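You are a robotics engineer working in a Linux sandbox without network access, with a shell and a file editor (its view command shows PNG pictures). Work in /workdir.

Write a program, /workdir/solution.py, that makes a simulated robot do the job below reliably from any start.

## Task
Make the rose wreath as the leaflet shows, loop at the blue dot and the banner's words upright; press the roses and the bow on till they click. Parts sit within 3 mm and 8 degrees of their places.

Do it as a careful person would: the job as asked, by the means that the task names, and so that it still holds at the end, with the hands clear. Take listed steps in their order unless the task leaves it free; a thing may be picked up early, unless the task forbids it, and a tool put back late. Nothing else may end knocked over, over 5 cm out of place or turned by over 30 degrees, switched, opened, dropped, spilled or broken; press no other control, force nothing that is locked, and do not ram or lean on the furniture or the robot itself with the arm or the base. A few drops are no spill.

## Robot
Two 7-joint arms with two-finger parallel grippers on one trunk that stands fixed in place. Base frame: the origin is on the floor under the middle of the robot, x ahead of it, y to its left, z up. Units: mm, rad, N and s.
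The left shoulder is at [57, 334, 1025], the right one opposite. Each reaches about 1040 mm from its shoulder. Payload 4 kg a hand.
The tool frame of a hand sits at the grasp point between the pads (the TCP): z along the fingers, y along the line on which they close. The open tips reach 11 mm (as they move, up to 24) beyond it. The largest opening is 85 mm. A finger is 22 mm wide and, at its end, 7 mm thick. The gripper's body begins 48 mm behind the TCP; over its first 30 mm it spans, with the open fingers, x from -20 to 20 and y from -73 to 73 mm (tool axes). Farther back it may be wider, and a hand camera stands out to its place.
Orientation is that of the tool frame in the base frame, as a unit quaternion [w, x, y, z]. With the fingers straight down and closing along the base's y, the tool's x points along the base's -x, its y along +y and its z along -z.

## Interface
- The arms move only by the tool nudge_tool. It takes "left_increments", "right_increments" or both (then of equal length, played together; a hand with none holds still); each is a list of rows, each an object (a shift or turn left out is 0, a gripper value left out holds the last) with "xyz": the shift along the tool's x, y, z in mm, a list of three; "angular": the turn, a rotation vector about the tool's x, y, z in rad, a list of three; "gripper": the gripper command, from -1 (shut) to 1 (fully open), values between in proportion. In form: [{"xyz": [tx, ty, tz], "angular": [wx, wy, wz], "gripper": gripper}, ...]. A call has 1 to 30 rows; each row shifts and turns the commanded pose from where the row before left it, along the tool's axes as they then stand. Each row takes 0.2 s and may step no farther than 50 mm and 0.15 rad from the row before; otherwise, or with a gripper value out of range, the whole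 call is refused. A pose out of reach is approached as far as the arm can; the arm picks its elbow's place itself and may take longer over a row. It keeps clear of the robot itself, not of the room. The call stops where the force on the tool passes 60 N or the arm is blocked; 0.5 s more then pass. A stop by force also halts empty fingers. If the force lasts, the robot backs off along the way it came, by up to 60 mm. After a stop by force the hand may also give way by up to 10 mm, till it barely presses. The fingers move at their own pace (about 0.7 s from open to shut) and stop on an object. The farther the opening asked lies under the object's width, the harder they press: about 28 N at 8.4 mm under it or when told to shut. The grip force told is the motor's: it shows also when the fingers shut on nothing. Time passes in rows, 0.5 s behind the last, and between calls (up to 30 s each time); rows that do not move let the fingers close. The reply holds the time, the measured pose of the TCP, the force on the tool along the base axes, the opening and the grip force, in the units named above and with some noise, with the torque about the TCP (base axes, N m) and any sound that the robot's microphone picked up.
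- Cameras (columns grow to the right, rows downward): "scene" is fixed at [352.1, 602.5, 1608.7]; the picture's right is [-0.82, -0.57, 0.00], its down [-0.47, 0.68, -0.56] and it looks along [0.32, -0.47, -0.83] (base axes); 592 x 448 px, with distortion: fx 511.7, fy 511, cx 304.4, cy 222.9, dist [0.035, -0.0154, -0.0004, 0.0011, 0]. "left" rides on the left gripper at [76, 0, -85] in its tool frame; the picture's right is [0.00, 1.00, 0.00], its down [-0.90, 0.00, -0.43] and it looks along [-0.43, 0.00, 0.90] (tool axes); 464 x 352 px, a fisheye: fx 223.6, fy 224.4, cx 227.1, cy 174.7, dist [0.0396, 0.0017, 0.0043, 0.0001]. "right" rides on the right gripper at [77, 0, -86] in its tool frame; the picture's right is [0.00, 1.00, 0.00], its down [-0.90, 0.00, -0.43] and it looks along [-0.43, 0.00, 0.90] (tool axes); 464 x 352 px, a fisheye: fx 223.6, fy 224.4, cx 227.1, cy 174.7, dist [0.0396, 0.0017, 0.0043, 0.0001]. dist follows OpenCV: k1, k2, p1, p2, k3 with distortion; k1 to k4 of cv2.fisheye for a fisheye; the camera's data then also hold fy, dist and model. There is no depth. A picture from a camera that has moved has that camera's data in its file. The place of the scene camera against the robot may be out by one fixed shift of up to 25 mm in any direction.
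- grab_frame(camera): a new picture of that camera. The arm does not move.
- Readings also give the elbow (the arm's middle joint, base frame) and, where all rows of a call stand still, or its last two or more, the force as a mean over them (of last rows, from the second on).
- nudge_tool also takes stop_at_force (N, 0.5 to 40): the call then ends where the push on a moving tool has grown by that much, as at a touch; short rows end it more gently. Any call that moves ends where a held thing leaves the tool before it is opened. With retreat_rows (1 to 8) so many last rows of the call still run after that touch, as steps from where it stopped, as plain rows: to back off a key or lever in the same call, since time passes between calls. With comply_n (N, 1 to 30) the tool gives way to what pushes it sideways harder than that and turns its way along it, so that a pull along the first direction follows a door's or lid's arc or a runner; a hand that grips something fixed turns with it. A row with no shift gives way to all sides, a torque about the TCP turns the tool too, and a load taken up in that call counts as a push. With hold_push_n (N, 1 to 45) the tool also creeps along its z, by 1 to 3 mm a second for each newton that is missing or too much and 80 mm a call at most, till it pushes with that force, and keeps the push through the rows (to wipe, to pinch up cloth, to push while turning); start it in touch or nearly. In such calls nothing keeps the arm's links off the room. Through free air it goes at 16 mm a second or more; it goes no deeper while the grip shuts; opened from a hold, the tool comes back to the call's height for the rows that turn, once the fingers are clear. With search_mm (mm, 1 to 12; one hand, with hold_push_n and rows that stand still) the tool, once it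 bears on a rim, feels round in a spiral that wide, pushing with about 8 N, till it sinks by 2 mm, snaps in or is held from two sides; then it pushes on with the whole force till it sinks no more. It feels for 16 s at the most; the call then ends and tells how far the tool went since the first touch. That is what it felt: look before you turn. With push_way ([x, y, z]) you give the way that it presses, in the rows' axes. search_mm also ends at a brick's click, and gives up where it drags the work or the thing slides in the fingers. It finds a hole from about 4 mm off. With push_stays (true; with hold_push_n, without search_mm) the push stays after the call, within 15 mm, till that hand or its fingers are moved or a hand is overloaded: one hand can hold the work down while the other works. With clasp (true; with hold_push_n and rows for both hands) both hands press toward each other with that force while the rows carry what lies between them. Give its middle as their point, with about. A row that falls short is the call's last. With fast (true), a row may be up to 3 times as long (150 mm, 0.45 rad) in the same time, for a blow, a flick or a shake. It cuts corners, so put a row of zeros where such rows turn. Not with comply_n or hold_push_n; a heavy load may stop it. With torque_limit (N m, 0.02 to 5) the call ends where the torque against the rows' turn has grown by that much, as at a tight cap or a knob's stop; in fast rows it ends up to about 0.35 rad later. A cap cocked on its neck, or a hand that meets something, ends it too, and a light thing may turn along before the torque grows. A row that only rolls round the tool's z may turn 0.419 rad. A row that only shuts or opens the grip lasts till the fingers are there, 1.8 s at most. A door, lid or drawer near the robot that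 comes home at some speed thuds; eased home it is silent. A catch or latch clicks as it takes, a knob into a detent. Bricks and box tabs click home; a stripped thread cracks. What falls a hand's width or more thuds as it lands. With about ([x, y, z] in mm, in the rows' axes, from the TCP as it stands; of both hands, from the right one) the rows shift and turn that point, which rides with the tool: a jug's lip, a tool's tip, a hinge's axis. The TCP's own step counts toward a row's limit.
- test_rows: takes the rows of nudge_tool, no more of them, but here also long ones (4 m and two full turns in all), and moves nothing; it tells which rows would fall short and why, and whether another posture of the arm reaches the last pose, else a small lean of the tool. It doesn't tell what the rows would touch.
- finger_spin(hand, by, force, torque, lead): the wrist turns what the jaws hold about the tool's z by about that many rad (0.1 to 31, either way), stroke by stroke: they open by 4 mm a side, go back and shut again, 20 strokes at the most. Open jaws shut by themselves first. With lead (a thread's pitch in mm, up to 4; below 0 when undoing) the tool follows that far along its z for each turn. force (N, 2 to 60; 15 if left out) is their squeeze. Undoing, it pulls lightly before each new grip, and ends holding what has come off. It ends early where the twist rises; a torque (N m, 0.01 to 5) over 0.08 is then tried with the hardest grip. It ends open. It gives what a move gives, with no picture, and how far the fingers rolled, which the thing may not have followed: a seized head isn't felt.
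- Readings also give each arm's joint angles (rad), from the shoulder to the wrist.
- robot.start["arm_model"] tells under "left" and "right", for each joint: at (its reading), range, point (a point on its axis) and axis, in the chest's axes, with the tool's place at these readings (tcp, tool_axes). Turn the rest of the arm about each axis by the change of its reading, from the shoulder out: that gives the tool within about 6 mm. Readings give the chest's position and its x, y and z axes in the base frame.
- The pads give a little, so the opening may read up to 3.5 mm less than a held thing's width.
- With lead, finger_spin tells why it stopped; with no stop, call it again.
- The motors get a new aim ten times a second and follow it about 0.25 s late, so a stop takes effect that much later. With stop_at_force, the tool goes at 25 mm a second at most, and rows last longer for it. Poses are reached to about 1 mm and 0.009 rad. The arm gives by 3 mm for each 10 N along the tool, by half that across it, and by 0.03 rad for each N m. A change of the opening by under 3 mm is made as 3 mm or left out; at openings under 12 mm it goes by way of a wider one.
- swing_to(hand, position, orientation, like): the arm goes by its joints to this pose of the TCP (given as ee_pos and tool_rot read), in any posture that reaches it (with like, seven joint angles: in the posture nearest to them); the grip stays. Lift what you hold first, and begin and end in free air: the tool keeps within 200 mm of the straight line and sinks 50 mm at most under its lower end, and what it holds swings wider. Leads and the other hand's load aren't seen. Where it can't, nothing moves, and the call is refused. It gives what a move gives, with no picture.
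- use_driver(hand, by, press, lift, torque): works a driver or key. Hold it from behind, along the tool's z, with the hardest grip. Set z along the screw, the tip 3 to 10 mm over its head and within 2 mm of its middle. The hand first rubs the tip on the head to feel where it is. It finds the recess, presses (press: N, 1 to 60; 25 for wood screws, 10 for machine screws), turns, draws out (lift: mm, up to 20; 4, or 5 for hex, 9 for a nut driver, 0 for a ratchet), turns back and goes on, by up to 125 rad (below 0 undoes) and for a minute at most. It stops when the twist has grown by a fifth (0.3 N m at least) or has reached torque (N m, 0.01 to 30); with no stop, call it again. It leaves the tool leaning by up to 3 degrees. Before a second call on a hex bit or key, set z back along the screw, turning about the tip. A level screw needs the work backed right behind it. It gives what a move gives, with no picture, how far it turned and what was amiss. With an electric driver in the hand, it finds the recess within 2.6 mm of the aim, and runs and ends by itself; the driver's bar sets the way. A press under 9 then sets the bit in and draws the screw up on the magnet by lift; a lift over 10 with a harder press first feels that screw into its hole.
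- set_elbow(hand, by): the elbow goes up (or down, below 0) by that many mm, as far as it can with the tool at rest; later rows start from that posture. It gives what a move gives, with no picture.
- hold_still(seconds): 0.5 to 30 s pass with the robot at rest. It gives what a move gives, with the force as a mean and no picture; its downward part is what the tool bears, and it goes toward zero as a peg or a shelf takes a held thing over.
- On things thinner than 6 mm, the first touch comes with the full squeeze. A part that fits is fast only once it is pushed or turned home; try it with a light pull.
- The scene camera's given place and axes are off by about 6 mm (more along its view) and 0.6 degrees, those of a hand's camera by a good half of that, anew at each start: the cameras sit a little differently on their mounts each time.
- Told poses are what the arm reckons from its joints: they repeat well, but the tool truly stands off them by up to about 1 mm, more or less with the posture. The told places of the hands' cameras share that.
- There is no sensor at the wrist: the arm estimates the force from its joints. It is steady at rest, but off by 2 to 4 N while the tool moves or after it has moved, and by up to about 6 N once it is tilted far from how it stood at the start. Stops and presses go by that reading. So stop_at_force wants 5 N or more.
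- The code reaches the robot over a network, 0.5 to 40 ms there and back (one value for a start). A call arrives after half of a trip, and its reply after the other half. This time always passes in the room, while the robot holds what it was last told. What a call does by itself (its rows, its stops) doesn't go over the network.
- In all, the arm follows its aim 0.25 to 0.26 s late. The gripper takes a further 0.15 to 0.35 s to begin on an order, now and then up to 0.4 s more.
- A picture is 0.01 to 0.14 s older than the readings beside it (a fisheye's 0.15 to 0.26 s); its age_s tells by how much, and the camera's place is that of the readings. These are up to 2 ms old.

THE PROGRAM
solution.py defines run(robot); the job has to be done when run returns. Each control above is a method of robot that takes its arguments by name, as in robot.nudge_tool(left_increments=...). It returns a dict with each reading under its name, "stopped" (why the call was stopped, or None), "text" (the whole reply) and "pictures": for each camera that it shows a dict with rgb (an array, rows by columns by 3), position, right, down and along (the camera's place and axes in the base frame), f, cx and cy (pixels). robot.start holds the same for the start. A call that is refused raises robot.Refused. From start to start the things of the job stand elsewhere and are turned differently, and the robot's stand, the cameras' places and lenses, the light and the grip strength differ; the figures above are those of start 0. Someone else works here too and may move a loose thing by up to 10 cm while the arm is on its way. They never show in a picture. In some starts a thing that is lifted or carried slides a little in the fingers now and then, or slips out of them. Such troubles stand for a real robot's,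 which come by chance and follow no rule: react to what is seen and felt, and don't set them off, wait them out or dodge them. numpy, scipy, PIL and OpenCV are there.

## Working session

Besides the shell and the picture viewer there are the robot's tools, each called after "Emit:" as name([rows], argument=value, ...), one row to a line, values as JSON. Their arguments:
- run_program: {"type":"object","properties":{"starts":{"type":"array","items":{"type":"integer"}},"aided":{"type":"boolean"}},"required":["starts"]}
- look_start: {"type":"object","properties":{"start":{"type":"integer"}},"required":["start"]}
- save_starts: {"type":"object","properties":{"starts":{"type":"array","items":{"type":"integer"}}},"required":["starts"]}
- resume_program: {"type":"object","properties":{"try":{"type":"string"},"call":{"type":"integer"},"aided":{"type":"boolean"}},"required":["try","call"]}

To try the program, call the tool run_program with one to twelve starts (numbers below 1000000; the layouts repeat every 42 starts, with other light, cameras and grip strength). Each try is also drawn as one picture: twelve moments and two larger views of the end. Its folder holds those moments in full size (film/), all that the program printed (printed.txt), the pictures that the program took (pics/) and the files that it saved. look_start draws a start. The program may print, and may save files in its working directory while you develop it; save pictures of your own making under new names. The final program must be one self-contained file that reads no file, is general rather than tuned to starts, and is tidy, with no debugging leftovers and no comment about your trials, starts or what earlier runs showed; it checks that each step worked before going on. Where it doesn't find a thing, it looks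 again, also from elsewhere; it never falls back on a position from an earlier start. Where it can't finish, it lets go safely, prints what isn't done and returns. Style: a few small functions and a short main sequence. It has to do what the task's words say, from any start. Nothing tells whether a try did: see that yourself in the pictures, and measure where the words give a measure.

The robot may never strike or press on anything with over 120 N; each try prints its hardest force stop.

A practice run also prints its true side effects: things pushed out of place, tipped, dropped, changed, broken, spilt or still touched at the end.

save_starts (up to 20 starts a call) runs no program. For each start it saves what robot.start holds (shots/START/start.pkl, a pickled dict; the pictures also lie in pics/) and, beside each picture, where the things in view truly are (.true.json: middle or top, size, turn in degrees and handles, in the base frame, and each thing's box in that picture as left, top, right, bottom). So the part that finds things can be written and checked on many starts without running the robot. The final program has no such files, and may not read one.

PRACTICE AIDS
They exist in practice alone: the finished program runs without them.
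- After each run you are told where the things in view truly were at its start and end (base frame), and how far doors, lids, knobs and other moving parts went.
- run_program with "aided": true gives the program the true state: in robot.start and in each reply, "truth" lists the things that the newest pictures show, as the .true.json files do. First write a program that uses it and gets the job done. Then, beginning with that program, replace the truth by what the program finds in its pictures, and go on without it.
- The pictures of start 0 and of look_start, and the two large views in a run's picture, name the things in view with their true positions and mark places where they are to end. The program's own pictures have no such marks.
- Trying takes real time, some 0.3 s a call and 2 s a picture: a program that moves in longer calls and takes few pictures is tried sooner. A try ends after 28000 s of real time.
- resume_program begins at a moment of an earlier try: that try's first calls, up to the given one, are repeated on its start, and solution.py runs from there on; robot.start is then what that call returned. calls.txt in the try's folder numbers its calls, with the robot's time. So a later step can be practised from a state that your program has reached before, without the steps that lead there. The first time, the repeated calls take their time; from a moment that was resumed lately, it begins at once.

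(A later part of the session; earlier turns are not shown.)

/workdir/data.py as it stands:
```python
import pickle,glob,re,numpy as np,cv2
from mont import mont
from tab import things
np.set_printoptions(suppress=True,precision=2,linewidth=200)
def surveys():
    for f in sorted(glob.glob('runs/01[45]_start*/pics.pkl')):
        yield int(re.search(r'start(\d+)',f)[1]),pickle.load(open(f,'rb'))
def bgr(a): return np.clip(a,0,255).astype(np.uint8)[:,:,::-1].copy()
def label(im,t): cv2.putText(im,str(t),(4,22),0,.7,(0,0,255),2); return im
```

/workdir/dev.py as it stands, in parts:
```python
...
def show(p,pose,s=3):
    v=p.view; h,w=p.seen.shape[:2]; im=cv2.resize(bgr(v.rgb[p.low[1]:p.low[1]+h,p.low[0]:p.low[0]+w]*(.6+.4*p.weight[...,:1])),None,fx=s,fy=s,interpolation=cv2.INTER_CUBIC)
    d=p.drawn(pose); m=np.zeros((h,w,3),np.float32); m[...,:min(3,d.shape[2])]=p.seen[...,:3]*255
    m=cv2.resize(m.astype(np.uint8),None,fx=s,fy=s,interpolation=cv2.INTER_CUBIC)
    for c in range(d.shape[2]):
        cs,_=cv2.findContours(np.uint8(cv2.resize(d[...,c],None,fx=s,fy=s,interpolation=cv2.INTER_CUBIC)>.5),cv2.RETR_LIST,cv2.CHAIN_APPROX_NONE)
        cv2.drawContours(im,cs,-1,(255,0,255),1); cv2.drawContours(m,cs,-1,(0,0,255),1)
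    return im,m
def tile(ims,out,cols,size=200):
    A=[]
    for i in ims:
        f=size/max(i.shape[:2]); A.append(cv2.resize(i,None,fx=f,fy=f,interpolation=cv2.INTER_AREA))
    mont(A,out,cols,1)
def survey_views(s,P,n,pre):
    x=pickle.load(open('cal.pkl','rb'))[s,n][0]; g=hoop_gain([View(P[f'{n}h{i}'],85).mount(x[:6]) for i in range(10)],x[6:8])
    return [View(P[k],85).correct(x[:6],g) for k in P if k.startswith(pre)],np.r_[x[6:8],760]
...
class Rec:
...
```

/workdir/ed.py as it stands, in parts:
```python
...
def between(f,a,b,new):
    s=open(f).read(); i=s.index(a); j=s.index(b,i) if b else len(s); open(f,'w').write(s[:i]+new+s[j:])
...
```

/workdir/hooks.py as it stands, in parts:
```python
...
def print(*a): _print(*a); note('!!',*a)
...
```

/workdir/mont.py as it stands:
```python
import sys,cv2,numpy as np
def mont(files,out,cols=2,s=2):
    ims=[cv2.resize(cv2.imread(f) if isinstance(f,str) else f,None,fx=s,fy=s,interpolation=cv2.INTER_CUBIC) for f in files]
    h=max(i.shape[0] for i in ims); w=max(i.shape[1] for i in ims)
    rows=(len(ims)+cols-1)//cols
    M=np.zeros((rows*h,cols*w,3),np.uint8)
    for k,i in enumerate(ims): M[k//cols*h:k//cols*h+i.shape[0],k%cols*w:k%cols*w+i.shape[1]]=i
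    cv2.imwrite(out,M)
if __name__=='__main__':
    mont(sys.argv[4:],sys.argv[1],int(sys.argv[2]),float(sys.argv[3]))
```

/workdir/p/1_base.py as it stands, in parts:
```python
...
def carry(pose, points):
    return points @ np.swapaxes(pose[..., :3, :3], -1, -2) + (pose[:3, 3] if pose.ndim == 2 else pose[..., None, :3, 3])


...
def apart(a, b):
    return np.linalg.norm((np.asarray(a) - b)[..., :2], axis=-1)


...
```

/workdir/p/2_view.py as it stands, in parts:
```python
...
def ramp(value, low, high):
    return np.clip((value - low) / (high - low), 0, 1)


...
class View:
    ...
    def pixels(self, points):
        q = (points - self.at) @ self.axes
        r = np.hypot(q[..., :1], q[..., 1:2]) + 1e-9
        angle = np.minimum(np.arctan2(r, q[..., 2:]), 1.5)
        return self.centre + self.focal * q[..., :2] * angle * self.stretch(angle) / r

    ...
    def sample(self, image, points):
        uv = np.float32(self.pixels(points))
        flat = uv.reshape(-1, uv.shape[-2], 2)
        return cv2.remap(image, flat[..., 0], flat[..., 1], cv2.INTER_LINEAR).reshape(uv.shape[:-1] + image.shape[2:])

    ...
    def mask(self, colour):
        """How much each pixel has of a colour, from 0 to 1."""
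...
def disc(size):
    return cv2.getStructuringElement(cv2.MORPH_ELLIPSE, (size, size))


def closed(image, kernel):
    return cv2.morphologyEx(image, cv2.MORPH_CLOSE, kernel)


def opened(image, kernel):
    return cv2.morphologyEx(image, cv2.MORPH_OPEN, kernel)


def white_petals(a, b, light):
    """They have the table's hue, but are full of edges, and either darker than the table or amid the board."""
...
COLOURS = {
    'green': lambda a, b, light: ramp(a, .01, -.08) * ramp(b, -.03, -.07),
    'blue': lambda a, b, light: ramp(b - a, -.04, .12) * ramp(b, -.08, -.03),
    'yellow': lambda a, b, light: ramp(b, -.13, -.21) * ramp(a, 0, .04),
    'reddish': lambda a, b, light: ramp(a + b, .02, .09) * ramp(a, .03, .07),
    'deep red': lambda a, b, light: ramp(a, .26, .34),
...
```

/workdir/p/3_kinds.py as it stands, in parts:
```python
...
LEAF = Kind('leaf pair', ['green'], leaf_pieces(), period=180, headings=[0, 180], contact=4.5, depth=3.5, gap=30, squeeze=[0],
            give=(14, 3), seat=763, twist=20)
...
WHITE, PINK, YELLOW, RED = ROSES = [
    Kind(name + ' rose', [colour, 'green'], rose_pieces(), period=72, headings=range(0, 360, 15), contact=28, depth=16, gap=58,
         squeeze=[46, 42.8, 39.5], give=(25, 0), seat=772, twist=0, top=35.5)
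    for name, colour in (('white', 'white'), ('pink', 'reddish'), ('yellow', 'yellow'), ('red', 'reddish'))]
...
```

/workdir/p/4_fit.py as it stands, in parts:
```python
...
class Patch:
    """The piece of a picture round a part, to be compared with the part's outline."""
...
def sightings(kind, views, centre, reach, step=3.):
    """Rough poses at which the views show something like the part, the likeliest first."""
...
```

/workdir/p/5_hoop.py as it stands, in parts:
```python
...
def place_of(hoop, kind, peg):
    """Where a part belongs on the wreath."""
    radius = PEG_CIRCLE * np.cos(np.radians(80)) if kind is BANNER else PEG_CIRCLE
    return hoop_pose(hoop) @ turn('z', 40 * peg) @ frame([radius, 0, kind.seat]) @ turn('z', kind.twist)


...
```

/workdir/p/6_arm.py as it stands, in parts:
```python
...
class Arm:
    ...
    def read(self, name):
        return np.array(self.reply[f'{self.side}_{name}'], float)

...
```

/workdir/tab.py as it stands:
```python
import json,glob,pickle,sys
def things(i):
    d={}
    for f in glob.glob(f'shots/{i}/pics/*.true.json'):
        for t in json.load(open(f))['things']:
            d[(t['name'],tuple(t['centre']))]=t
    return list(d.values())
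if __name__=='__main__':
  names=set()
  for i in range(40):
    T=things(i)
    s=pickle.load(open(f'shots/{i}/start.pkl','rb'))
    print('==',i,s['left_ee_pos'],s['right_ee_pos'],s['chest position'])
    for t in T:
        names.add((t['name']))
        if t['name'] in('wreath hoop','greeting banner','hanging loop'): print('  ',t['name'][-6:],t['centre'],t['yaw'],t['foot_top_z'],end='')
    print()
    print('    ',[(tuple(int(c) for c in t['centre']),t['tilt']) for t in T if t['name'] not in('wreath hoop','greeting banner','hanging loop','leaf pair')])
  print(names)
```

```bash
cd /workdir && cat > t22.py <<'E'
import re,glob,sys,numpy as np
for f in sorted(glob.glob('runs/023*/log.txt')+glob.glob('runs/022_start32/log.txt')):
    t=open(f).read(); blks=t.split('===== ')[1:]
    H=[np.array(m.split(),float) for b in blks[10:18] for m in re.findall(r'hoop \[\d+\] \[(.*?)\]',b)]
    cal=[np.array(m.split(),float)[:3] for m in re.findall(r'hoop \[[\d, ]{6,}\] \[(.*?)\]',t)]
    Hm=np.median(H,0); print(f,'median',Hm,'cal',cal[0],cal[-1])
    for b in blks[10:18]:
        k=int(b.split()[2]); 
        if 'probe' not in b: continue
        pre=b[:b.index('probe')]
        h=np.array(re.findall(r'hoop \[\d+\] \[(.*?)\]',pre)[-1].split(),float); tu=np.array(re.findall(r'turns \[(.*?)\]',pre)[-1].split(),float); h[2]+=tu.sum()/(len(tu)+.5)
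        ang=np.array(re.findall(r'view \d+ right \[.*?\] \[(.*?)\]',pre)[-1].split(),float)
        peg=lambda h:h[:2]+92*np.array([np.cos(np.radians(h[2]+40*k)),np.sin(np.radians(h[2]+40*k))])
        d=peg(Hm)-peg(h); a=np.radians(ang[0]); X=-np.array([np.cos(a),np.sin(a)]); Y=np.array([-np.sin(a),np.cos(a)])
        P=re.findall(r'probe (\d+) \[(.*?)\] (\S+)',b)
        print('  ',k,'ang',ang,'median-used (tool) %.1f %.1f'%(d@X,d@Y),'| hops',P[-1][:2],[p[2] for p in P][:8],'drift',re.findall(r'drift (\S+ \S+)',b)[:3])
E
python t22.py
```

```text
runs/022_start32/log.txt median [523.8    6.15   1.4 ] cal [525.    8.6   1.5] [525.8   7.1   1.1]
   1 ang [-4.2  0.2 -0. ] median-used (tool) 0.2 -0.7 | hops ('0', '0.0 0.0 0.0') ['-0.90'] drift []
   6 ang [-13.8  -0.1  -0.4] median-used (tool) 0.4 1.1 | hops ('0', '0.0 0.0 0.0') ['-0.80'] drift []
   2 ang [6.7 0.6 0. ] median-used (tool) 1.0 0.2 | hops ('3', '0.6 1.4 -0.0') ['3.12', '2.95', '2.89', '-0.05'] drift []
   5 ang [6.3 0.1 0.1] median-used (tool) -0.3 -0.8 | hops ('5', '0.9 -1.2 -0.0') ['3.00', '3.27', '3.50', '3.40', '3.40', '0.12'] drift []
   3 ang [1.2 0.1 0. ] median-used (tool) -0.6 -0.1 | hops ('0', '0.0 0.0 0.0') ['-0.45'] drift []
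   8 ang [ -8.9 -10.   -0.2] median-used (tool) -0.0 0.1 | hops ('0', '0.0 0.0 0.0') ['-0.54'] drift []
   4 ang [-78.1  -0.3   0.2] median-used (tool) -2.0 -0.9 | hops ('4', '0.3 -1.5 0.0') ['3.26', '2.90', '2.30', '2.93', '-0.47'] drift []
   7 ang [-19.    0.1  -0.3] median-used (tool) 1.3 -0.4 | hops ('1', '-1.4 0.5 -0.0') ['3.10', '-0.69'] drift []
runs/023_start0/log.txt median [612.1   67.55 356.9 ] cal [609.3  65.5 358.2] [608.5  67.2 358.3]
   1 ang [-128.    11.9   -9.2] median-used (tool) -0.3 0.8 | hops ('0', '0.0 0.0 0.0') ['0.13'] drift ['0.00 0.75', '0.00 0.72']
   6 ang [-2.9 -0.3 -9.9] median-used (tool) -1.1 2.2 | hops ('0', '0.0 0.0 0.0') ['0.10'] drift ['0.00 0.75', '0.00 0.71']
   2 ang [-162.3    4.7  -14.4] median-used (tool) 1.0 0.6 | hops ('0', '0.0 0.0 0.0') ['-0.38'] drift ['0.00 0.60', '0.00 0.58']
   5 ang [ 2.5  0.1 -0.1] median-used (tool) 0.5 0.6 | hops ('4', '1.5 0.1 -0.0') ['3.36', '2.69', '3.10', '3.30', '-0.54'] drift ['0.00 0.55', '1.00 0.56']
   3 ang [-123.2    4.1   -2.9] median-used (tool) -2.2 -0.3 | hops ('4', '-0.8 -1.2 -0.1') ['4.00', '3.13', '3.30', '3.00', '-0.49'] drift ['0.00 0.65', '0.00 0.53']
   8 ang [-13.1  -4.6 -19.2] median-used (tool) -1.0 1.0 | hops ('0', '0.0 0.0 0.0') ['0.52'] drift ['0.00 0.83', '0.00 0.86']
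   4 ang [-83.4   0.   -0.3] median-used (tool) -2.7 -1.9 | hops ('4', '0.2 -1.5 -0.0') ['3.00', '2.62', '2.40', '1.30', '-0.52'] drift ['0.00 0.61', '1.00 0.51']
   7 ang [-24.4   0.1  -0.1] median-used (tool) -0.2 1.0 | hops ('0', '0.0 0.0 0.0') ['-0.20'] drift ['0.00 0.63', '0.00 0.59']
runs/023_start17/log.txt median [579.8   72.5  357.35] cal [578.   69.6 358.4] [578.3  70.5 358.3]
   1 ang [-142.8    6.2   -8.2] median-used (tool) -2.1 -0.9 | hops ('3', '0.2 -1.5 0.0') ['3.19', '4.00', '3.70', '-0.42'] drift ['0.00 0.66', '0.00 0.56']
   6 ang [-2.6  0.5  0.1] median-used (tool) -0.4 1.3 | hops ('0', '0.0 0.0 0.0') ['-0.60'] drift ['0.00 0.62', '0.00 0.61']
   2 ang [  2.7   0.3 -10.3] median-used (tool) -0.6 -0.1 | hops ('0', '0.0 0.0 0.0') ['0.36'] drift ['0.00 0.46', '0.00 0.53']
   5 ang [ 2.3 -0.2  0. ] median-used (tool) -0.4 0.2 | hops ('0', '0.0 0.0 0.0') ['-0.17', '0.48'] drift ['0.00 0.63', '0.00 0.69', '0.00 0.68']
   3 ang [-2.3 -0.2 -0.2] median-used (tool) -0.9 -0.1 | hops ('0', '0.0 0.0 0.0') ['-0.57'] drift ['0.00 0.62', '0.00 0.61']
   8 ang [-42.8   3.7   3.8] median-used (tool) 0.4 -0.6 | hops ('0', '0.0 0.0 0.0') ['-0.41'] drift ['1.00 0.58', '0.00 0.55']
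   4 ang [-82.3   0.3   0.1] median-used (tool) -1.0 -0.7 | hops ('3', '1.4 -0.6 0.0') ['3.01', '3.50', '3.60', '-0.09'] drift ['0.00 0.63', '1.00 0.55']
   7 ang [-22.9   0.3  -0.2] median-used (tool) 1.7 -0.4 | hops ('0', '0.0 0.0 0.0') ['-0.19'] drift ['0.00 0.38', '1.00 0.39']
runs/023_start2/log.txt median [ 520.8 -138.4  356.7] cal [ 519.2 -135.4  357.3] [ 519.  -137.3  356.9]
   1 ang [-23.9   0.   -0.3] median-used (tool) -0.4 -0.0 | hops ('0', '0.0 0.0 0.0') ['0.27'] drift ['0.00 0.61', '0.00 0.59']
   6 ang [-63.1   0.    0. ] median-used (tool) 0.1 0.1 | hops ('0', '0.0 0.0 0.0') ['-0.30'] drift ['0.00 0.60', '0.00 0.59']
   2 ang [-12.6   2.    9.7] median-used (tool) 0.1 -0.0 | hops ('0', '0.0 0.0 0.0') ['-0.07'] drift ['0.00 0.70', '0.00 0.67']
   5 ang [-13.7   0.   -0.2] median-used (tool) -1.3 0.5 | hops ('0', '0.0 0.0 0.0') ['0.63'] drift ['0.00 0.54', '0.00 0.55']
   3 ang [-3.2 -0.2 -0.4] median-used (tool) -0.4 0.0 | hops ('0', '0.0 0.0 0.0') ['-0.14'] drift ['0.00 0.64', '0.00 0.62']
   8 ang [-28.1  -0.1  -0.5] median-used (tool) 0.5 0.8 | hops ('0', '0.0 0.0 0.0') ['-0.50'] drift ['0.00 0.64', '0.00 0.63']
   4 ang [-83.3   0.1  -0.1] median-used (tool) -3.0 -2.7 | hops ('4', '0.1 -1.5 0.0') ['2.76', '1.70', '1.57', '1.45', '-0.60'] drift ['0.00 0.46', '1.00 0.51']
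   7 ang [-23.7   1.7   4.6] median-used (tool) 1.4 0.3 | hops ('5', '0.2 -1.5 0.0') ['2.91', '2.83', '3.49', '3.00', '3.12', '-0.50'] drift ['0.00 0.62', '1.00 0.53']
runs/023_start36/log.txt median [610.3  67.2   4.1] cal [610.7  64.5   4.9] [612.1  65.5   4.7]
   1 ang [-135.4   10.7  -10.6] median-used (tool) -0.1 -0.3 | hops ('0', '0.0 0.0 0.0') ['0.30'] drift ['0.00 0.68', '0.00 0.72']
   6 ang [-10.9  -2.8 -14.7] median-used (tool) -0.8 2.9 | hops ('0', '0.0 0.0 0.0') ['0.54'] drift ['0.00 0.76', '0.00 0.66']
   2 ang [-155.7    4.2   -9. ] median-used (tool) 0.7 -0.0 | hops ('0', '0.0 0.0 0.0') ['-0.60'] drift ['0.00 0.65', '0.00 0.63', '9.06 0.38']
runs/023_start4/log.txt median [607.3  69.2  -1.4] cal [ 6.076e+02  6.710e+01 -2.000e-01] [ 6.068e+02  6.810e+01 -2.000e-01]
   1 ang [-126.2   12.2   -9. ] median-used (tool) -0.8 0.3 | hops ('0', '0.0 0.0 0.0') ['0.04'] drift ['0.00 0.56', '0.00 0.60']
   6 ang [-1.8 -0.   0.2] median-used (tool) -1.1 1.9 | hops ('0', '0.0 0.0 0.0') ['-0.39'] drift ['0.00 0.69', '0.00 0.69']
   2 ang [-160.7    3.2   -9.2] median-used (tool) -0.6 0.1 | hops ('4', '-1.4 -0.5 -0.2') ['2.93', '3.22', '3.30', '3.28', '-0.45'] drift ['0.00 0.70', '0.00 0.65']
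   5 ang [ 3.8  0.  -0.1] median-used (tool) 0.7 1.5 | hops ('4', '1.5 0.1 0.0') ['3.18', '2.50', '2.99', '2.38', '-0.86'] drift ['0.00 0.58', '1.00 0.53']
   3 ang [-121.2    4.5   -2.7] median-used (tool) -1.0 -0.3 | hops ('3', '0.7 -1.3 0.1') ['3.20', '3.39', '3.24', '-0.78'] drift ['0.00 0.64', '1.00 0.60']
   8 ang [-10.9  -0.8  -4.7] median-used (tool) -0.9 0.8 | hops ('0', '0.0 0.0 0.0') ['-0.13'] drift ['0.00 0.74', '0.00 0.67']
   4 ang [-83.    0.2  -0.2] median-used (tool) -2.8 -1.7 | hops ('4', '0.2 -1.5 -0.0') ['2.91', '2.70', '1.83', '1.47', '0.33'] drift ['0.00 0.57', '0.00 0.55', '1.00 0.51']
   7 ang [-22.6   0.1  -0.1] median-used (tool) -0.2 0.6 | hops ('4', '1.4 -0.5 0.0') ['2.30', '2.80', '3.20', '2.40', '-0.03'] drift ['0.00 0.71', '0.00 0.75']
runs/023_start5/log.txt median [533.9 -89.4   2.3] cal [536.5 -86.3   3.7] [536.9 -86.4   3.7]
   1 ang [-18.    0.3   0.1] median-used (tool) 0.2 -1.3 | hops ('0', '0.0 0.0 0.0') ['-0.43'] drift ['0.00 0.58', '0.00 0.56']
   6 ang [-12.7  -0.1   0.1] median-used (tool) 0.9 0.5 | hops ('5', '0.5 -1.4 0.0') ['2.97', '2.87', '2.89', '2.69', '3.30', '0.00'] drift ['0.00 0.64', '1.00 0.56']
   2 ang [-7.3 -0.7  0.4] median-used (tool) 0.6 0.5 | hops ('0', '0.0 0.0 0.0') ['-0.64'] drift ['1.00 0.52', '1.00 0.52']
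   5 ang [-7.2  0.5  5.1] median-used (tool) -0.2 2.1 | hops ('0', '0.0 0.0 0.0') ['-0.27'] drift ['0.00 0.66', '0.00 0.66']
   3 ang [-116.8   -8.3    4.9] median-used (tool) -1.0 -1.4 | hops ('0', '0.0 0.0 0.0') ['-0.78'] drift ['0.00 0.54', '8.49 0.27', '13.45 0.14']
```

```bash
cd /workdir && cat > t23.py <<'E'
from dev import *
A=[]
for s in (0,2,4,5,17,36):
    R=Rec(f'023_start{s}'); n=0
    for i,d in enumerate(R.views):
        if d['side']=='right' and 250<d['call']<430 and n<8:
            v=R.v(i)
            for k in (3,8,4,7,5):
                g=place_of(R.hoop,LEAF,k); c=g[:3,3]+[0,0,10]; uv=v.pixels(c); D=np.linalg.norm(v.at-c)
                if 40<uv[0]<420 and 40<uv[1]<280 and D<150 and v.sample(v.open,carry(g,LEAF.points)).min()>.9 and n<8:
                    n+=1; x,y=int(uv[0]),int(uv[1]); r=int(223*22/D)
                    im=cv2.resize(bgr(cv2.getRectSubPix(v.rgb,(2*r,2*r),(x,y))),(200,200),interpolation=cv2.INTER_CUBIC)
                    A.append(label(im,'s%d v%d k%d %d'%(s,i,k,D)))
tile(A,'v/a.png',8,200)
E
python t23.py
```

```text
(no output)
```

View /workdir/v/a.png

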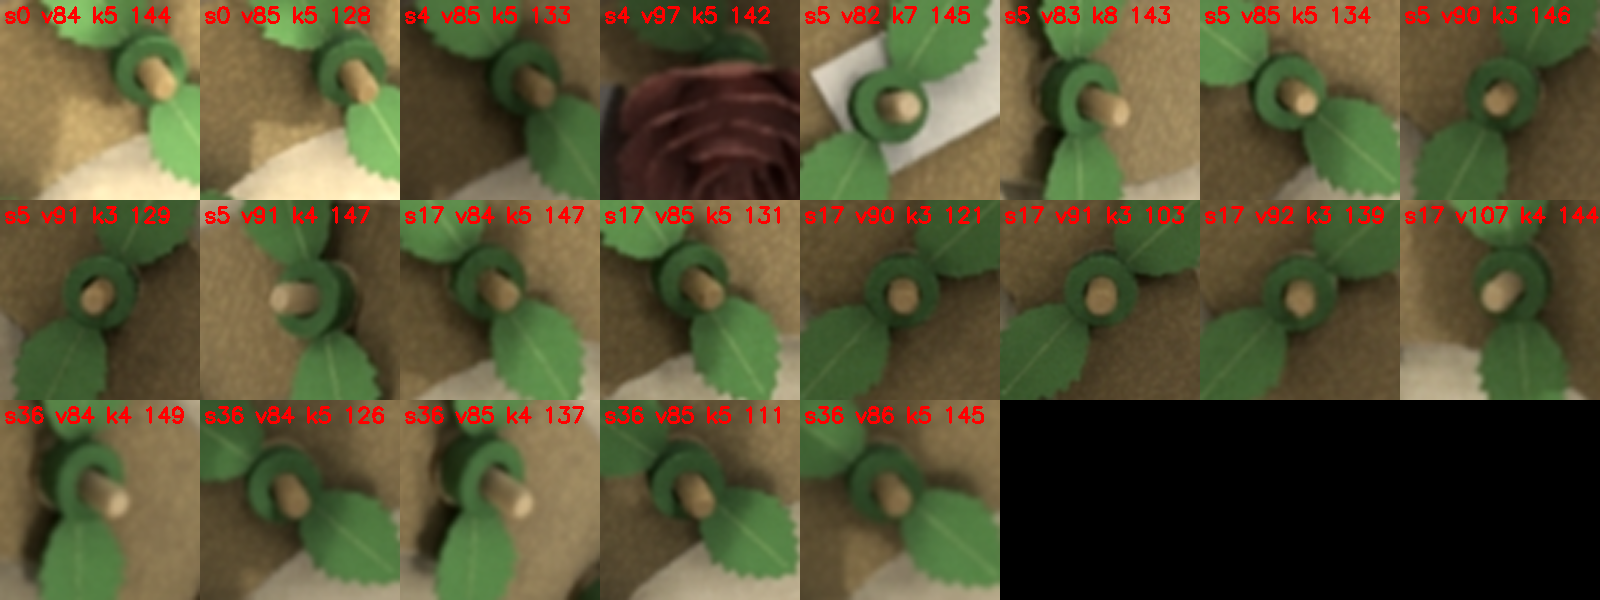

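```bash
cd /workdir && echo "--- 5"; awk '/===== yellow rose 3/{f=1} f' runs/023_start5/log.txt | grep -v "view\|turns\|hoop" | head -44 | cut -c1-150; echo "--- 36"; awk '/===== pink rose 2/{f=1} f' runs/023_start36/log.txt | grep -v "view\|turns\|hoop" | head -32| cut -c1-150;  echo "--- 17"; awk '/===== pink rose 5/{f=1} f' runs/023_start17/log.txt | grep -v "view\|turns" | head -32| cut -c1-150
```

```text
--- 5
c394 ===== yellow rose 3 t 526.00
c397 plan yellow rose <404.2 -360.8 752.3|32.8 1.1 0.5> 0.02 True 1.35 [-162.2 -3.1 9.5]
c399 plan yellow rose <404.7 -360.4 756.0|33.3 -0.0 0.0> 0.05 True 0.56 [-161.7 -3.1 9.5]
c406 gripped 42.00 4.10
c409 in hand [-0.5 0.4 -0.1] <-0.5 -0.3 0.2|-0.2 -1.3 -0.1> 0.04
c409 drift 0.00 0.54
c411 probe 0 [0.0 0.0 0.0] -0.78 [0.4 0.7 1.5]
c411 !! yellow rose, peg 3: the yellow rose does not go onto its peg
c415 poor <482.3 -14.0 764.2|12.7 2.1 -1.4> 0.29
c418 plan yellow rose <662.3 -386.0 753.9|24.8 -0.4 0.7> 0.02 True 0.02 [-110.2 0.0 0.0]
c420 plan yellow rose <662.8 -385.9 756.0|25.6 -0.0 0.0> 0.03 True 0.01 [-109.4 0.0 0.0]
c426 gripped 42.40 5.40
c429 in hand [-3.9 -3.7 -1.9] <-5.3 -0.1 1.9|-0.4 13.6 -3.8> 0.25
c429 drift 8.49 0.27
c429 !! yellow rose, peg 3: the yellow rose has slid in the fingers
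c437 plan yellow rose <476.1 -352.5 753.6|41.9 -0.3 0.6> 0.02 True 0.14 [-63.1 0.0 0.0]
c439 plan yellow rose <476.2 -352.2 756.0|42.5 -0.0 0.0> 0.02 True 0.00 [-62.5 0.0 0.0]
c446 gripped 42.00 4.70
c449 in hand [-1.4 -1.2 -1.4] <-1.6 -1.0 1.4|0.0 5.6 -5.9> 0.26
c449 drift 13.45 0.14
c449 !! yellow rose, peg 3: the yellow rose has slid in the fingers
c457 plan yellow rose <471.0 -349.4 753.8|25.8 -0.1 0.8> 0.02 True 0.25 [-34.2 0.0 0.0]
c459 plan yellow rose <471.2 -349.3 756.0|26.3 0.0 0.0> 0.02 True 0.06 [-33.7 0.0 0.0]
c465 gripped 42.80 7.20
c468 in hand [-2.8 0.7 -1.9] <2.0 -2.1 1.9|-0.5 -12.1 -4.3> 0.29
c468 drift 8.06 0.24
c468 !! yellow rose, peg 3: the yellow rose has slid in the fingers
c476 plan yellow rose <467.5 -355.7 755.0|20.8 0.2 -0.4> 0.02 True 0.08 [-54.2 0.0 0.0]
c478 plan yellow rose <467.3 -354.9 756.0|21.6 0.0 0.0> 0.03 True 0.00 [-53.4 0.0 0.0]
c486 gripped 42.40 6.20
c489 in hand [-1.4 0.9 -1.2] <1.2 -1.1 1.2|-0.2 -6.0 -4.9> 0.24
c489 drift 4.47 0.23
c489 !! yellow rose, peg 3: the yellow rose has slid in the fingers
c497 plan yellow rose <469.9 -351.9 754.0|8.9 0.0 0.5> 0.02 True 0.59 [-126.1 4.0 -2.9]
c499 plan yellow rose <470.0 -351.8 756.0|9.3 -0.0 0.0> 0.02 True 0.02 [-125.7 0.0 0.0]
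c507 gripped 42.40 4.20
c510 in hand [-4.5 -2.7 -1.8] <-5.0 -1.3 1.8|-0.2 13.0 -3.4> 0.23
c510 drift 10.05 0.45
c510 !! yellow rose, peg 3: the yellow rose has slid in the fingers
c514 poor <482.8 -14.0 764.9|9.1 1.4 -1.2> 0.28
c539 poor <483.2 -14.5 765.3|9.8 1.5 -1.5> 0.29
c539 !! yellow rose, peg 3: no loose yellow rose is to be seen
c565 poor <483.6 -14.8 764.7|9.3 0.8 -2.1> 0.29
c565 !! yellow rose, peg 3: no loose yellow rose is to be seen
--- 36
c328 ===== pink rose 2 t 461.60
c331 plan pink rose <570.6 -153.1 758.2|19.4 -0.8 -0.1> 0.02 True 0.56 [-25.6 4.3 9.0]
c333 plan pink rose <570.9 -153.6 756.0|19.6 -0.0 -0.0> 0.03 True 0.56 [-25.4 4.3 9.0]
c340 gripped 42.30 12.90
c343 in hand [0.4 -1.0 0.2] <-1.0 -0.4 -0.1|-0.8 2.5 0.6> 0.02
c343 drift 0.00 0.65
c347 probe 0 [0.0 0.0 0.0] -0.60 [-0.6 0.2 0.4]
c348 seated -0.90 [-1.0 -0.1 0.4]
c349 in hand [0.5 -1.2 0.2] <-1.2 -0.5 -0.1|-0.3 2.5 -0.2> 0.02
c349 drift 0.00 0.63
c349 on peg <0.4 0.2 1.3|164.2 0.1 -0.1>
c352 check <0.0 0.2 1.5|18.7 -0.2 -0.5> 0.04
c355 press 7 0.75 [-2.6 -1.4 11.0] 0
c356 press 10 0.55 [-2.7 -1.3 13.5] 0
c357 press 13 -0.75 [-3.4 -1.4 15.3] 0
c358 press 16 -0.95 [-3.7 -1.5 18.5] 0
c359 press 19 -0.95 [-4.1 -1.9 20.6] 0
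c360 !! pink rose, peg 2: the pink rose did not click
c364 poor <625.6 157.7 760.5|33.7 -2.3 -2.5> 0.38
c367 plan pink rose <644.8 -361.1 756.4|11.9 -0.9 1.0> 0.02 True 0.72 [-63.1 8.9 4.5]
c369 plan pink rose <644.4 -361.7 756.0|11.7 -0.0 0.0> 0.02 True 0.56 [-63.3 8.9 4.5]
c377 gripped 42.00 6.20
c380 in hand [-1.8 2.1 -2.4] <2.6 -1.5 2.1|0.5 -5.5 -5.2> 0.18
c380 drift 9.06 0.38
c380 !! pink rose, peg 2: the pink rose has slid in the fingers
c388 plan pink rose <630.0 -193.6 758.2|34.7 0.8 0.6> 0.02 True 0.96 [-235.3 -8.2 -5.7]
c390 plan pink rose <630.2 -193.9 756.0|34.6 0.0 0.0> 0.03 True 0.56 [-235.4 -8.2 -5.7]
c398 gripped 42.00 7.60
c401 in hand [-0.3 -0.7 -3.1] <0.7 0.8 3.0|-1.8 0.1 4.7> 0.19
c401 drift 10.05 0.43
c401 !! pink rose, peg 2: the pink rose has slid in the fingers
c409 plan pink rose <629.5 -192.4 758.1|22.7 0.9 0.4> 0.02 True 0.61 [-172.3 1.3 -9.9]
--- 17
c362 ===== pink rose 5 t 506.80
c365 plan pink rose <438.0 -110.2 754.0|59.6 -0.3 -0.7> 0.02 True 0.05 [-15.4 0.0 0.0]
c367 plan pink rose <437.5 -110.1 756.0|59.8 -0.0 -0.0> 0.03 True 0.00 [-15.2 0.0 0.0]
c373 gripped 42.60 3.90
c376 hoop [96] [579.4 72.2 357.3] 36
c376 in hand [-0.2 0.0 0.1] <0.1 -0.2 -0.1|-0.1 0.5 0.7> 0.02
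c376 drift 0.00 0.63
c378 probe 0 [0.0 0.0 0.0] -0.17 [-0.7 -1.8 1.3]
c379 seated -0.27 [-2.3 -1.4 2.4]
c380 hoop [97] [579.1 72.4 357.3] 24
c380 on peg None
c380 !! pink rose, peg 5: the pink rose is not on its peg
c388 plan pink rose <558.1 -172.0 756.3|59.6 0.1 -0.0> 0.02 True 0.01 [-15.4 0.0 0.0]
c390 plan pink rose <558.3 -171.8 756.0|59.4 -0.0 -0.0> 0.02 True 0.00 [-15.6 0.0 0.0]
c396 gripped 42.60 4.40
c399 hoop [101] [579.5 71.5 357.3] 43
c399 in hand [-0.5 -0.1 -0.0] <0.1 -0.5 0.0|-0.1 0.5 0.7> 0.02
c399 drift 0.00 0.69
c403 probe 0 [0.0 0.0 0.0] 0.48 [-1.3 -0.9 0.7]
c404 seated 0.28 [-1.8 0.2 1.9]
c405 hoop [102] [579.1 71.7 357.3] 31
c405 in hand [-0.1 0.6 0.7] <0.6 0.0 -0.7|-0.3 -0.4 1.5> 0.02
c405 drift 0.00 0.68
c405 on peg <-0.4 0.6 1.9|-120.0 -0.0 0.0>
c408 hoop [103] [579.5 72.4 357.5] 77
c408 check <1.1 0.5 1.5|20.2 -0.8 -0.5> 0.04
c411 press 7 -0.20 [-2.6 -0.8 12.3] 0
c412    event None snap 
c412 press 10 -1.10 [-3.1 -0.7 16.8] 1
c413 ===== yellow rose 3 t 572.60
c416 plan yellow rose <610.2 -249.9 757.8|10.3 0.1 -1.0> 0.03 True 0.06 [-34.7 0.0 0.0]
c418 plan yellow rose <609.8 -249.0 756.0|9.9 0.0 -0.0> 0.04 True 0.00 [-35.1 0.0 0.0]
```

```bash
cd /workdir && sed -n '405,413p' runs/023_start5/calls.txt | cut -c1-260; awk '/===== white rose 6/{f=1} /===== pink rose 2/{f=0} f' runs/023_start2/log.txt | grep -v "view\|turns\|hoop" | cut -c1-130 | head -50; python -c "
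from tab import *
for t in things(2): print(t)" | grep -i "rose\|hoop\|board" | cut -c1-150
```

```text
405 543.3 s nudge_tool
406 543.3 s grab_frame
407 545.2 s nudge_tool
408 548.2 s nudge_tool
409 548.2 s grab_frame
410 549.4 s nudge_tool
411 551.7 s nudge_tool
412 553.0 s nudge_tool
413 554.8 s nudge_tool
c301 ===== white rose 6 t 420.90
c307 poor <900.0 -497.6 745.4|2.1 8.9 -0.1> 0.41
c310 poor <780.6 -346.2 751.7|80.3 56.2 -14.6> 0.41
c316 poor <678.3 -304.7 754.7|97.9 56.0 2.6> 0.37
c319 poor <515.3 -698.3 749.3|41.9 -16.0 5.1> 0.43
c328 poor <845.7 -108.4 736.8|42.0 7.4 -0.9> 0.40
c337 poor <564.2 -149.2 756.4|-91.5 46.1 -6.6> 0.59
c349 poor <932.8 -515.9 750.9|159.8 69.0 -19.2> 0.39
c352 poor <677.7 -304.9 756.2|96.5 55.1 3.4> 0.39
c355 poor <572.0 -676.6 749.0|-26.6 58.0 -26.5> 0.43
c359 poor <578.9 -723.9 743.0|46.7 8.3 17.5> 0.61
c362 poor <691.6 -577.9 765.5|-88.3 59.3 2.0> 0.37
c378 poor <364.5 -531.6 747.1|12.7 60.0 7.6> 0.40
c381 poor <676.4 -304.0 757.8|117.7 57.7 18.9> 0.35
c385 poor <763.4 -71.6 735.9|21.3 20.4 -1.6> 0.43
c388 poor <400.4 -707.0 755.2|31.4 -4.9 4.8> 0.42
c391 poor <570.1 -745.2 756.4|-3.8 66.7 -8.6> 0.50
c391 !! white rose, peg 6: no loose white rose is to be seen
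c404 poor <396.4 -513.1 744.1|-128.5 61.9 7.8> 0.40
c407 poor <677.5 -304.9 753.2|80.3 59.4 -10.9> 0.29
c413 poor <578.5 -806.1 752.7|66.2 61.6 30.5> 0.55
c432 poor <678.1 -305.5 751.5|82.6 57.5 -9.3> 0.22
c435 poor <365.3 -534.6 746.3|24.7 63.2 16.5> 0.43
c444 poor <539.2 -758.6 754.1|65.0 -8.8 -0.3> 0.34
c444 !! white rose, peg 6: no loose white rose is to be seen
c457 poor <902.9 -493.6 746.9|-2.6 8.6 1.1> 0.34
c460 poor <676.1 -304.3 759.0|112.3 59.6 16.7> 0.32
c463 poor <390.7 -735.5 755.3|-0.4 4.8 2.7> 0.41
c466 poor <635.6 -591.6 754.2|58.4 -8.0 9.9> 0.27
c472 poor <395.5 -511.0 743.5|-122.9 54.1 15.3> 0.50
c488 poor <677.6 -305.2 757.1|79.3 58.1 -14.5> 0.25
c491 poor <579.6 -757.3 748.5|19.6 21.9 -0.6> 0.54
c491 !! white rose, peg 6: no loose white rose is to be seen
c505 plan white rose <678.0 -305.1 753.1|89.5 61.4 -3.6> 0.19 False 7.33 [-87.8 -31.3 -3.0]
c507 plan white rose <679.1 -304.4 755.0|97.1 62.5 4.9> 0.20 False 6.95 [-86.5 -32.7 0.4]
c513 gripped 42.50 6.80
c521 plan white rose <524.8 -510.4 757.1|31.9 0.6 -0.0> 0.02 True 0.28 [-103.1 0.0 0.0]
c523 plan white rose <525.1 -509.7 756.0|32.6 0.0 -0.0> 0.03 True 0.00 [-102.4 0.0 0.0]
c529 gripped 42.80 10.00
c532 in hand [-1.2 -1.7 -0.3] <-2.0 0.4 0.3|0.2 3.0 -1.4> 0.08
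c532 drift 0.00 0.60
c536 probe 0 [0.0 0.0 0.0] -0.30 [1.0 -1.5 0.5]
c537 seated -0.30 [0.8 -2.1 0.9]
c538 in hand [-0.3 -0.1 -0.2] <-0.3 -0.2 0.2|0.4 0.3 -0.7> 0.05
c538 drift 0.00 0.59
c538 on peg <0.8 -0.1 1.0|-165.2 -0.0 -0.0>
c541 check <-1.1 -1.5 1.5|-15.0 0.2 -0.3> 0.15
c544    event None snap 
c544 press 7 -1.30 [-0.8 -2.8 12.7] 1
{'name': 'wreath hoop', 'centre': [519.0, -136.0, 765.0], 'size': [232.0, 228.0, 31.0], 'yaw': -93.0, 'tilt': 0, 'foot_top_z': [750.0, 781.0], 'box': 
{'name': 'wreath rose', 'centre': [559.0, -482.0, 774.0], 'size': [44.0, 44.0, 36.0], 'yaw': -108.0, 'tilt': 0, 'foot_top_z': [756.0, 791.0], 'box': [
{'name': 'wreath rose', 'centre': [402.0, -351.0, 774.0], 'size': [44.0, 44.0, 36.0], 'yaw': 127.0, 'tilt': 0, 'foot_top_z': [756.0, 791.0], 'box': [1
{'name': 'wreath rose', 'centre': [594.0, -383.0, 774.0], 'size': [44.0, 44.0, 36.0], 'yaw': 169.0, 'tilt': 0, 'foot_top_z': [756.0, 791.0], 'box': [3
{'name': 'wreath rose', 'centre': [399.0, -509.0, 774.0], 'size': [44.0, 44.0, 36.0], 'yaw': 176.0, 'tilt': 0, 'foot_top_z': [756.0, 791.0], 'box': [-
{'name': 'wreath rose', 'centre': [533.0, -570.0, 774.0], 'size': [44.0, 44.0, 36.0], 'yaw': -132.0, 'tilt': 0, 'foot_top_z': [756.0, 791.0], 'box': [
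```

```bash
cd /workdir && python - <<'E'
from dev import *
R=Rec('023_start2'); best={}
for f in R.fits:
    if 301<f[6]<510 and f[1]=='white rose' and (f[6] not in best or f[5][1]<best[f[6]][5][1]): best[f[6]]=f
A=[]
for c in (307,310,316,319,328,337,352,381,407,432,505,507):
    f=best[c]; v=R.v(f[2][-1]); im,m=show(Patch(v,WHITE,f[5][0]),f[5][0]); A+=[label(im,'c%d v%d %.2f'%(c,v.n,f[5][1])),m]
tile(A,'v/a.png',8)
E
```

```text
(no output)
```

View /workdir/v/a.png

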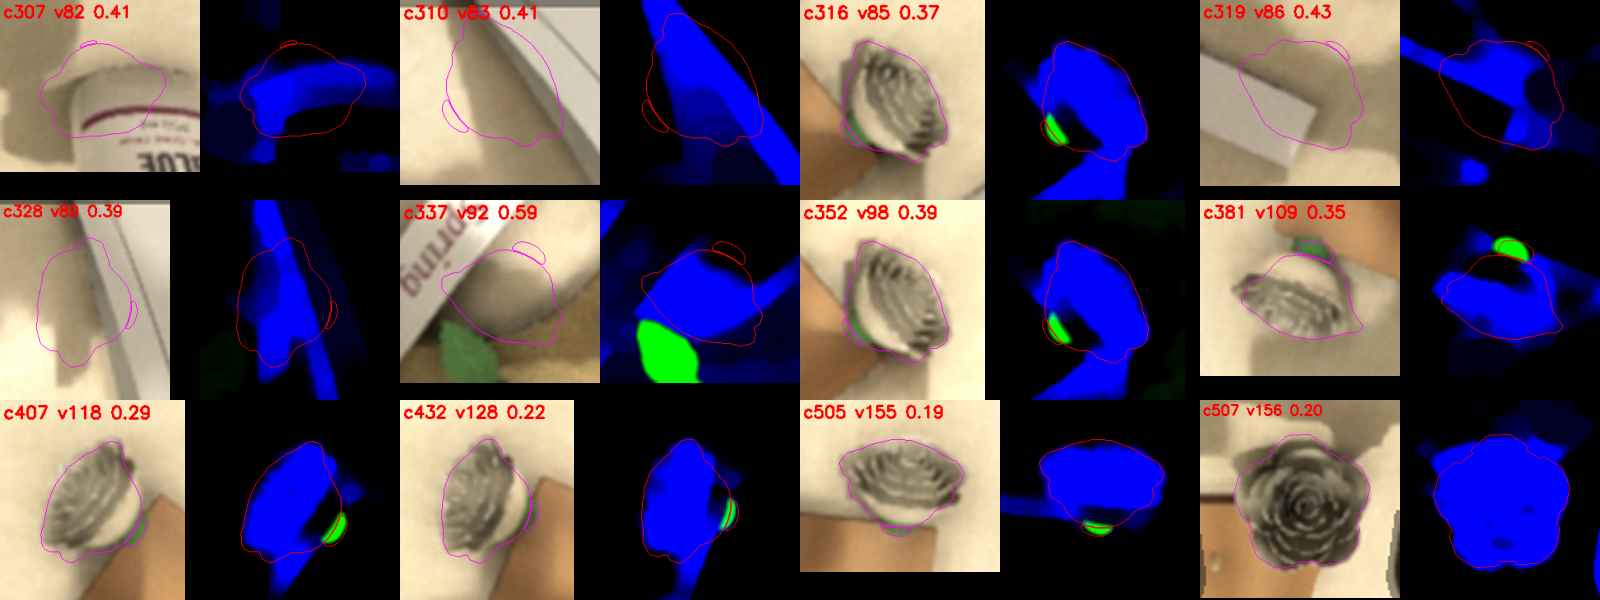

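```bash
cd /workdir && cat > t24.py <<'E'
from dev import *
import sys
def white2(a, b, light):
    hue = ramp(a - b, .21, .15) * ramp(abs(a - .04), .07, .04) * ramp(b, -.03, -.05)
    edges = cv2.erode(closed(cv2.GaussianBlur(np.hypot(*np.gradient(light)), (0, 0), 1), disc(15)), disc(5))
    folds = hue * ramp(closed(light, disc(9)) - light, .02, .06)
    folded = cv2.dilate(opened(closed(folds, disc(13)), disc(11)), disc(7))
    dark = ramp(light - np.percentile(light, 90), -.2, -.5)
    amid = closed(opened(COLOURS['board'](a, b, light), disc(7)), np.ones((61, 61)))
    return opened(closed(hue * ramp(edges, .012, .028) * np.maximum(dark * folded, amid), disc(5)), disc(7))
COLOURS['w2']=white2
COLOURS['bh']=lambda a,b,light: ramp(closed(light, disc(9)) - light, .0, .12)
R=Rec('023_start2'); A=[]
for i in (85,109,156,83):
    v=R.v(i); A+=[bgr(v.rgb)]+[cv2.cvtColor(np.uint8(255*v.mask(c)*v.open),cv2.COLOR_GRAY2BGR) for c in ('white','bh','w2')]
mont(A,'v/a.png',4,.85)
E
python t24.py; cat data.py | head -30
```

```text
import pickle,glob,re,numpy as np,cv2
from mont import mont
from tab import things
np.set_printoptions(suppress=True,precision=2,linewidth=200)
def surveys():
    for f in sorted(glob.glob('runs/01[45]_start*/pics.pkl')):
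        yield int(re.search(r'start(\d+)',f)[1]),pickle.load(open(f,'rb'))
def bgr(a): return np.clip(a,0,255).astype(np.uint8)[:,:,::-1].copy()
def label(im,t): cv2.putText(im,str(t),(4,22),0,.7,(0,0,255),2); return im
```

View /workdir/v/a.png

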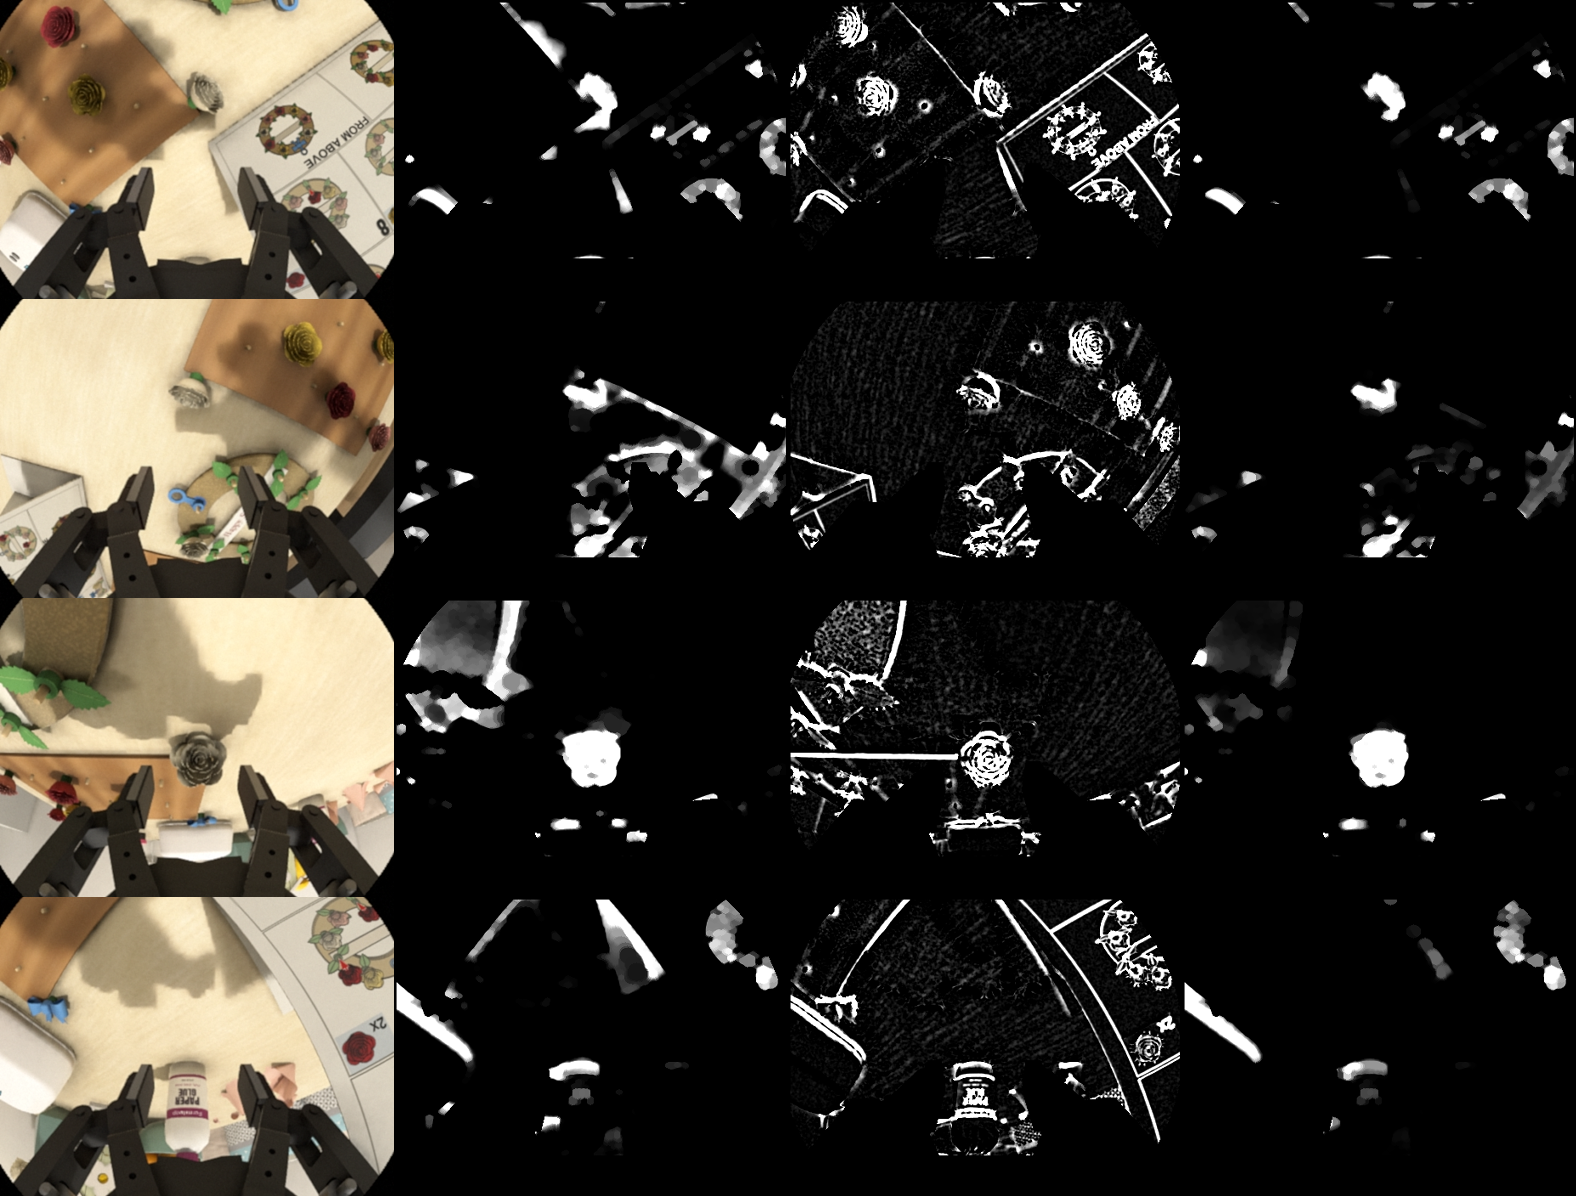

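```bash
cd /workdir && cat ed.py; python - <<'E'
from ed import *
between(V,'def white_petals','# a and b are','''def white_petals(a, b, light):
    """They have the table's hue, but are full of edges, and either amid the board or dark and with fine folds."""
    hue = ramp(a - b, .21, .15) * ramp(abs(a - .04), .07, .04) * ramp(b, -.03, -.05)
    edges = cv2.erode(closed(cv2.GaussianBlur(np.hypot(*np.gradient(light)), (0, 0), 1), disc(15)), disc(5))
    folds = hue * ramp(closed(light, disc(9)) - light, .02, .06)
    dark = ramp(light - np.percentile(light, 90), -.2, -.5) * cv2.dilate(opened(closed(folds, disc(13)), disc(11)), disc(7))
    amid = closed(opened(COLOURS['board'](a, b, light), disc(7)), np.ones((61, 61)))
    return opened(closed(hue * ramp(edges, .012, .028) * np.maximum(dark, amid), disc(5)), disc(7))


''')
E
sed -n 84,104p p/2_view.py
cat > t25.py <<'E'
from dev import *
from multiprocessing import Pool
def job(a):
    s,P=a
    V,H=survey_views(s,P,'right','rights')
    if not V: return s,list(P)
    side=H+[10,-300,0]; L=sightings(WHITE,V,side+[0,60,0],370); o=[]
    for p in L[:5]:
        c=carry(p,WHITE.contact); v=min(V,key=lambda v:apart(v.at,c)+1000*(v.sample(v.open,c[None])[0]<.9)); uv=v.pixels(c)
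        o.append(cv2.resize(bgr(cv2.getRectSubPix(v.rgb,(64,64),tuple(map(float,uv)))),(64,64)))
    o+=[np.zeros((64,64,3),np.uint8)]*(5-len(o))
    im=np.hstack(o); cv2.putText(im,'%d:%d'%(s%42,len(L)),(2,10),0,.4,(0,0,255),1)
    return s,im
with Pool(6) as p: r=p.map(job,list(surveys()))
if isinstance(r[0][1],list): print(r[0])
else: mont([x[1] for x in r],'v/a.png',4,1)
E
python t25.py
```

```text
def sub(f,*pairs):
    s=open(f).read()
    for a,b in zip(pairs[::2],pairs[1::2]):
        assert s.count(a)==1,(f,a,s.count(a)); s=s.replace(a,b)
    open(f,'w').write(s)
def between(f,a,b,new):
    s=open(f).read(); i=s.index(a); j=s.index(b,i) if b else len(s); open(f,'w').write(s[:i]+new+s[j:])
B,V,K,F,H,A,J,M=['/workdir/p/'+n+'.py' for n in '1_base 2_view 3_kinds 4_fit 5_hoop 6_arm 7_job 9_main'.split()]


def closed(image, kernel):
    return cv2.morphologyEx(image, cv2.MORPH_CLOSE, kernel)


def opened(image, kernel):
    return cv2.morphologyEx(image, cv2.MORPH_OPEN, kernel)


def white_petals(a, b, light):
    """They have the table's hue, but are full of edges, and either amid the board or dark and with fine folds."""
    hue = ramp(a - b, .21, .15) * ramp(abs(a - .04), .07, .04) * ramp(b, -.03, -.05)
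    edges = cv2.erode(closed(cv2.GaussianBlur(np.hypot(*np.gradient(light)), (0, 0), 1), disc(15)), disc(5))
    folds = hue * ramp(closed(light, disc(9)) - light, .02, .06)
    dark = ramp(light - np.percentile(light, 90), -.2, -.5) * cv2.dilate(opened(closed(folds, disc(13)), disc(11)), disc(7))
    amid = closed(opened(COLOURS['board'](a, b, light), disc(7)), np.ones((61, 61)))
    return opened(closed(hue * ramp(edges, .012, .028) * np.maximum(dark, amid), disc(5)), disc(7))


# a and b are the shares by which red and blue exceed green, light is the logarithm of the brightnessmultiprocessing.pool.RemoteTraceback: 
"""
Traceback (most recent call last):
  File "/workdir/t25.py", line 5, in job
    V,H=survey_views(s,P,'right','rights')
        ~~~~~~~~~~~~^^^^^^^^^^^^^^^^^^^^^^
  File "/workdir/dev.py", line 22, in survey_views
    x=pickle.load(open('cal.pkl','rb'))[s,n][0]; g=hoop_gain([View(P[f'{n}h{i}'],85).mount(x[:6]) for i in range(10)],x[6:8])
      ~~~~~~~~~~~~~~~~~~~~~~~~~~~~~~~~~^^^^^
KeyError: (24, 'right')
"""

The above exception was the direct cause of the following exception:

Traceback (most recent call last):
  File "/workdir/t25.py", line 14, in <module>
    with Pool(6) as p: r=p.map(job,list(surveys()))
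                         ~~~~~^^^^^^^^^^^^^^^^^^^^^
KeyError: (24, 'right')
```

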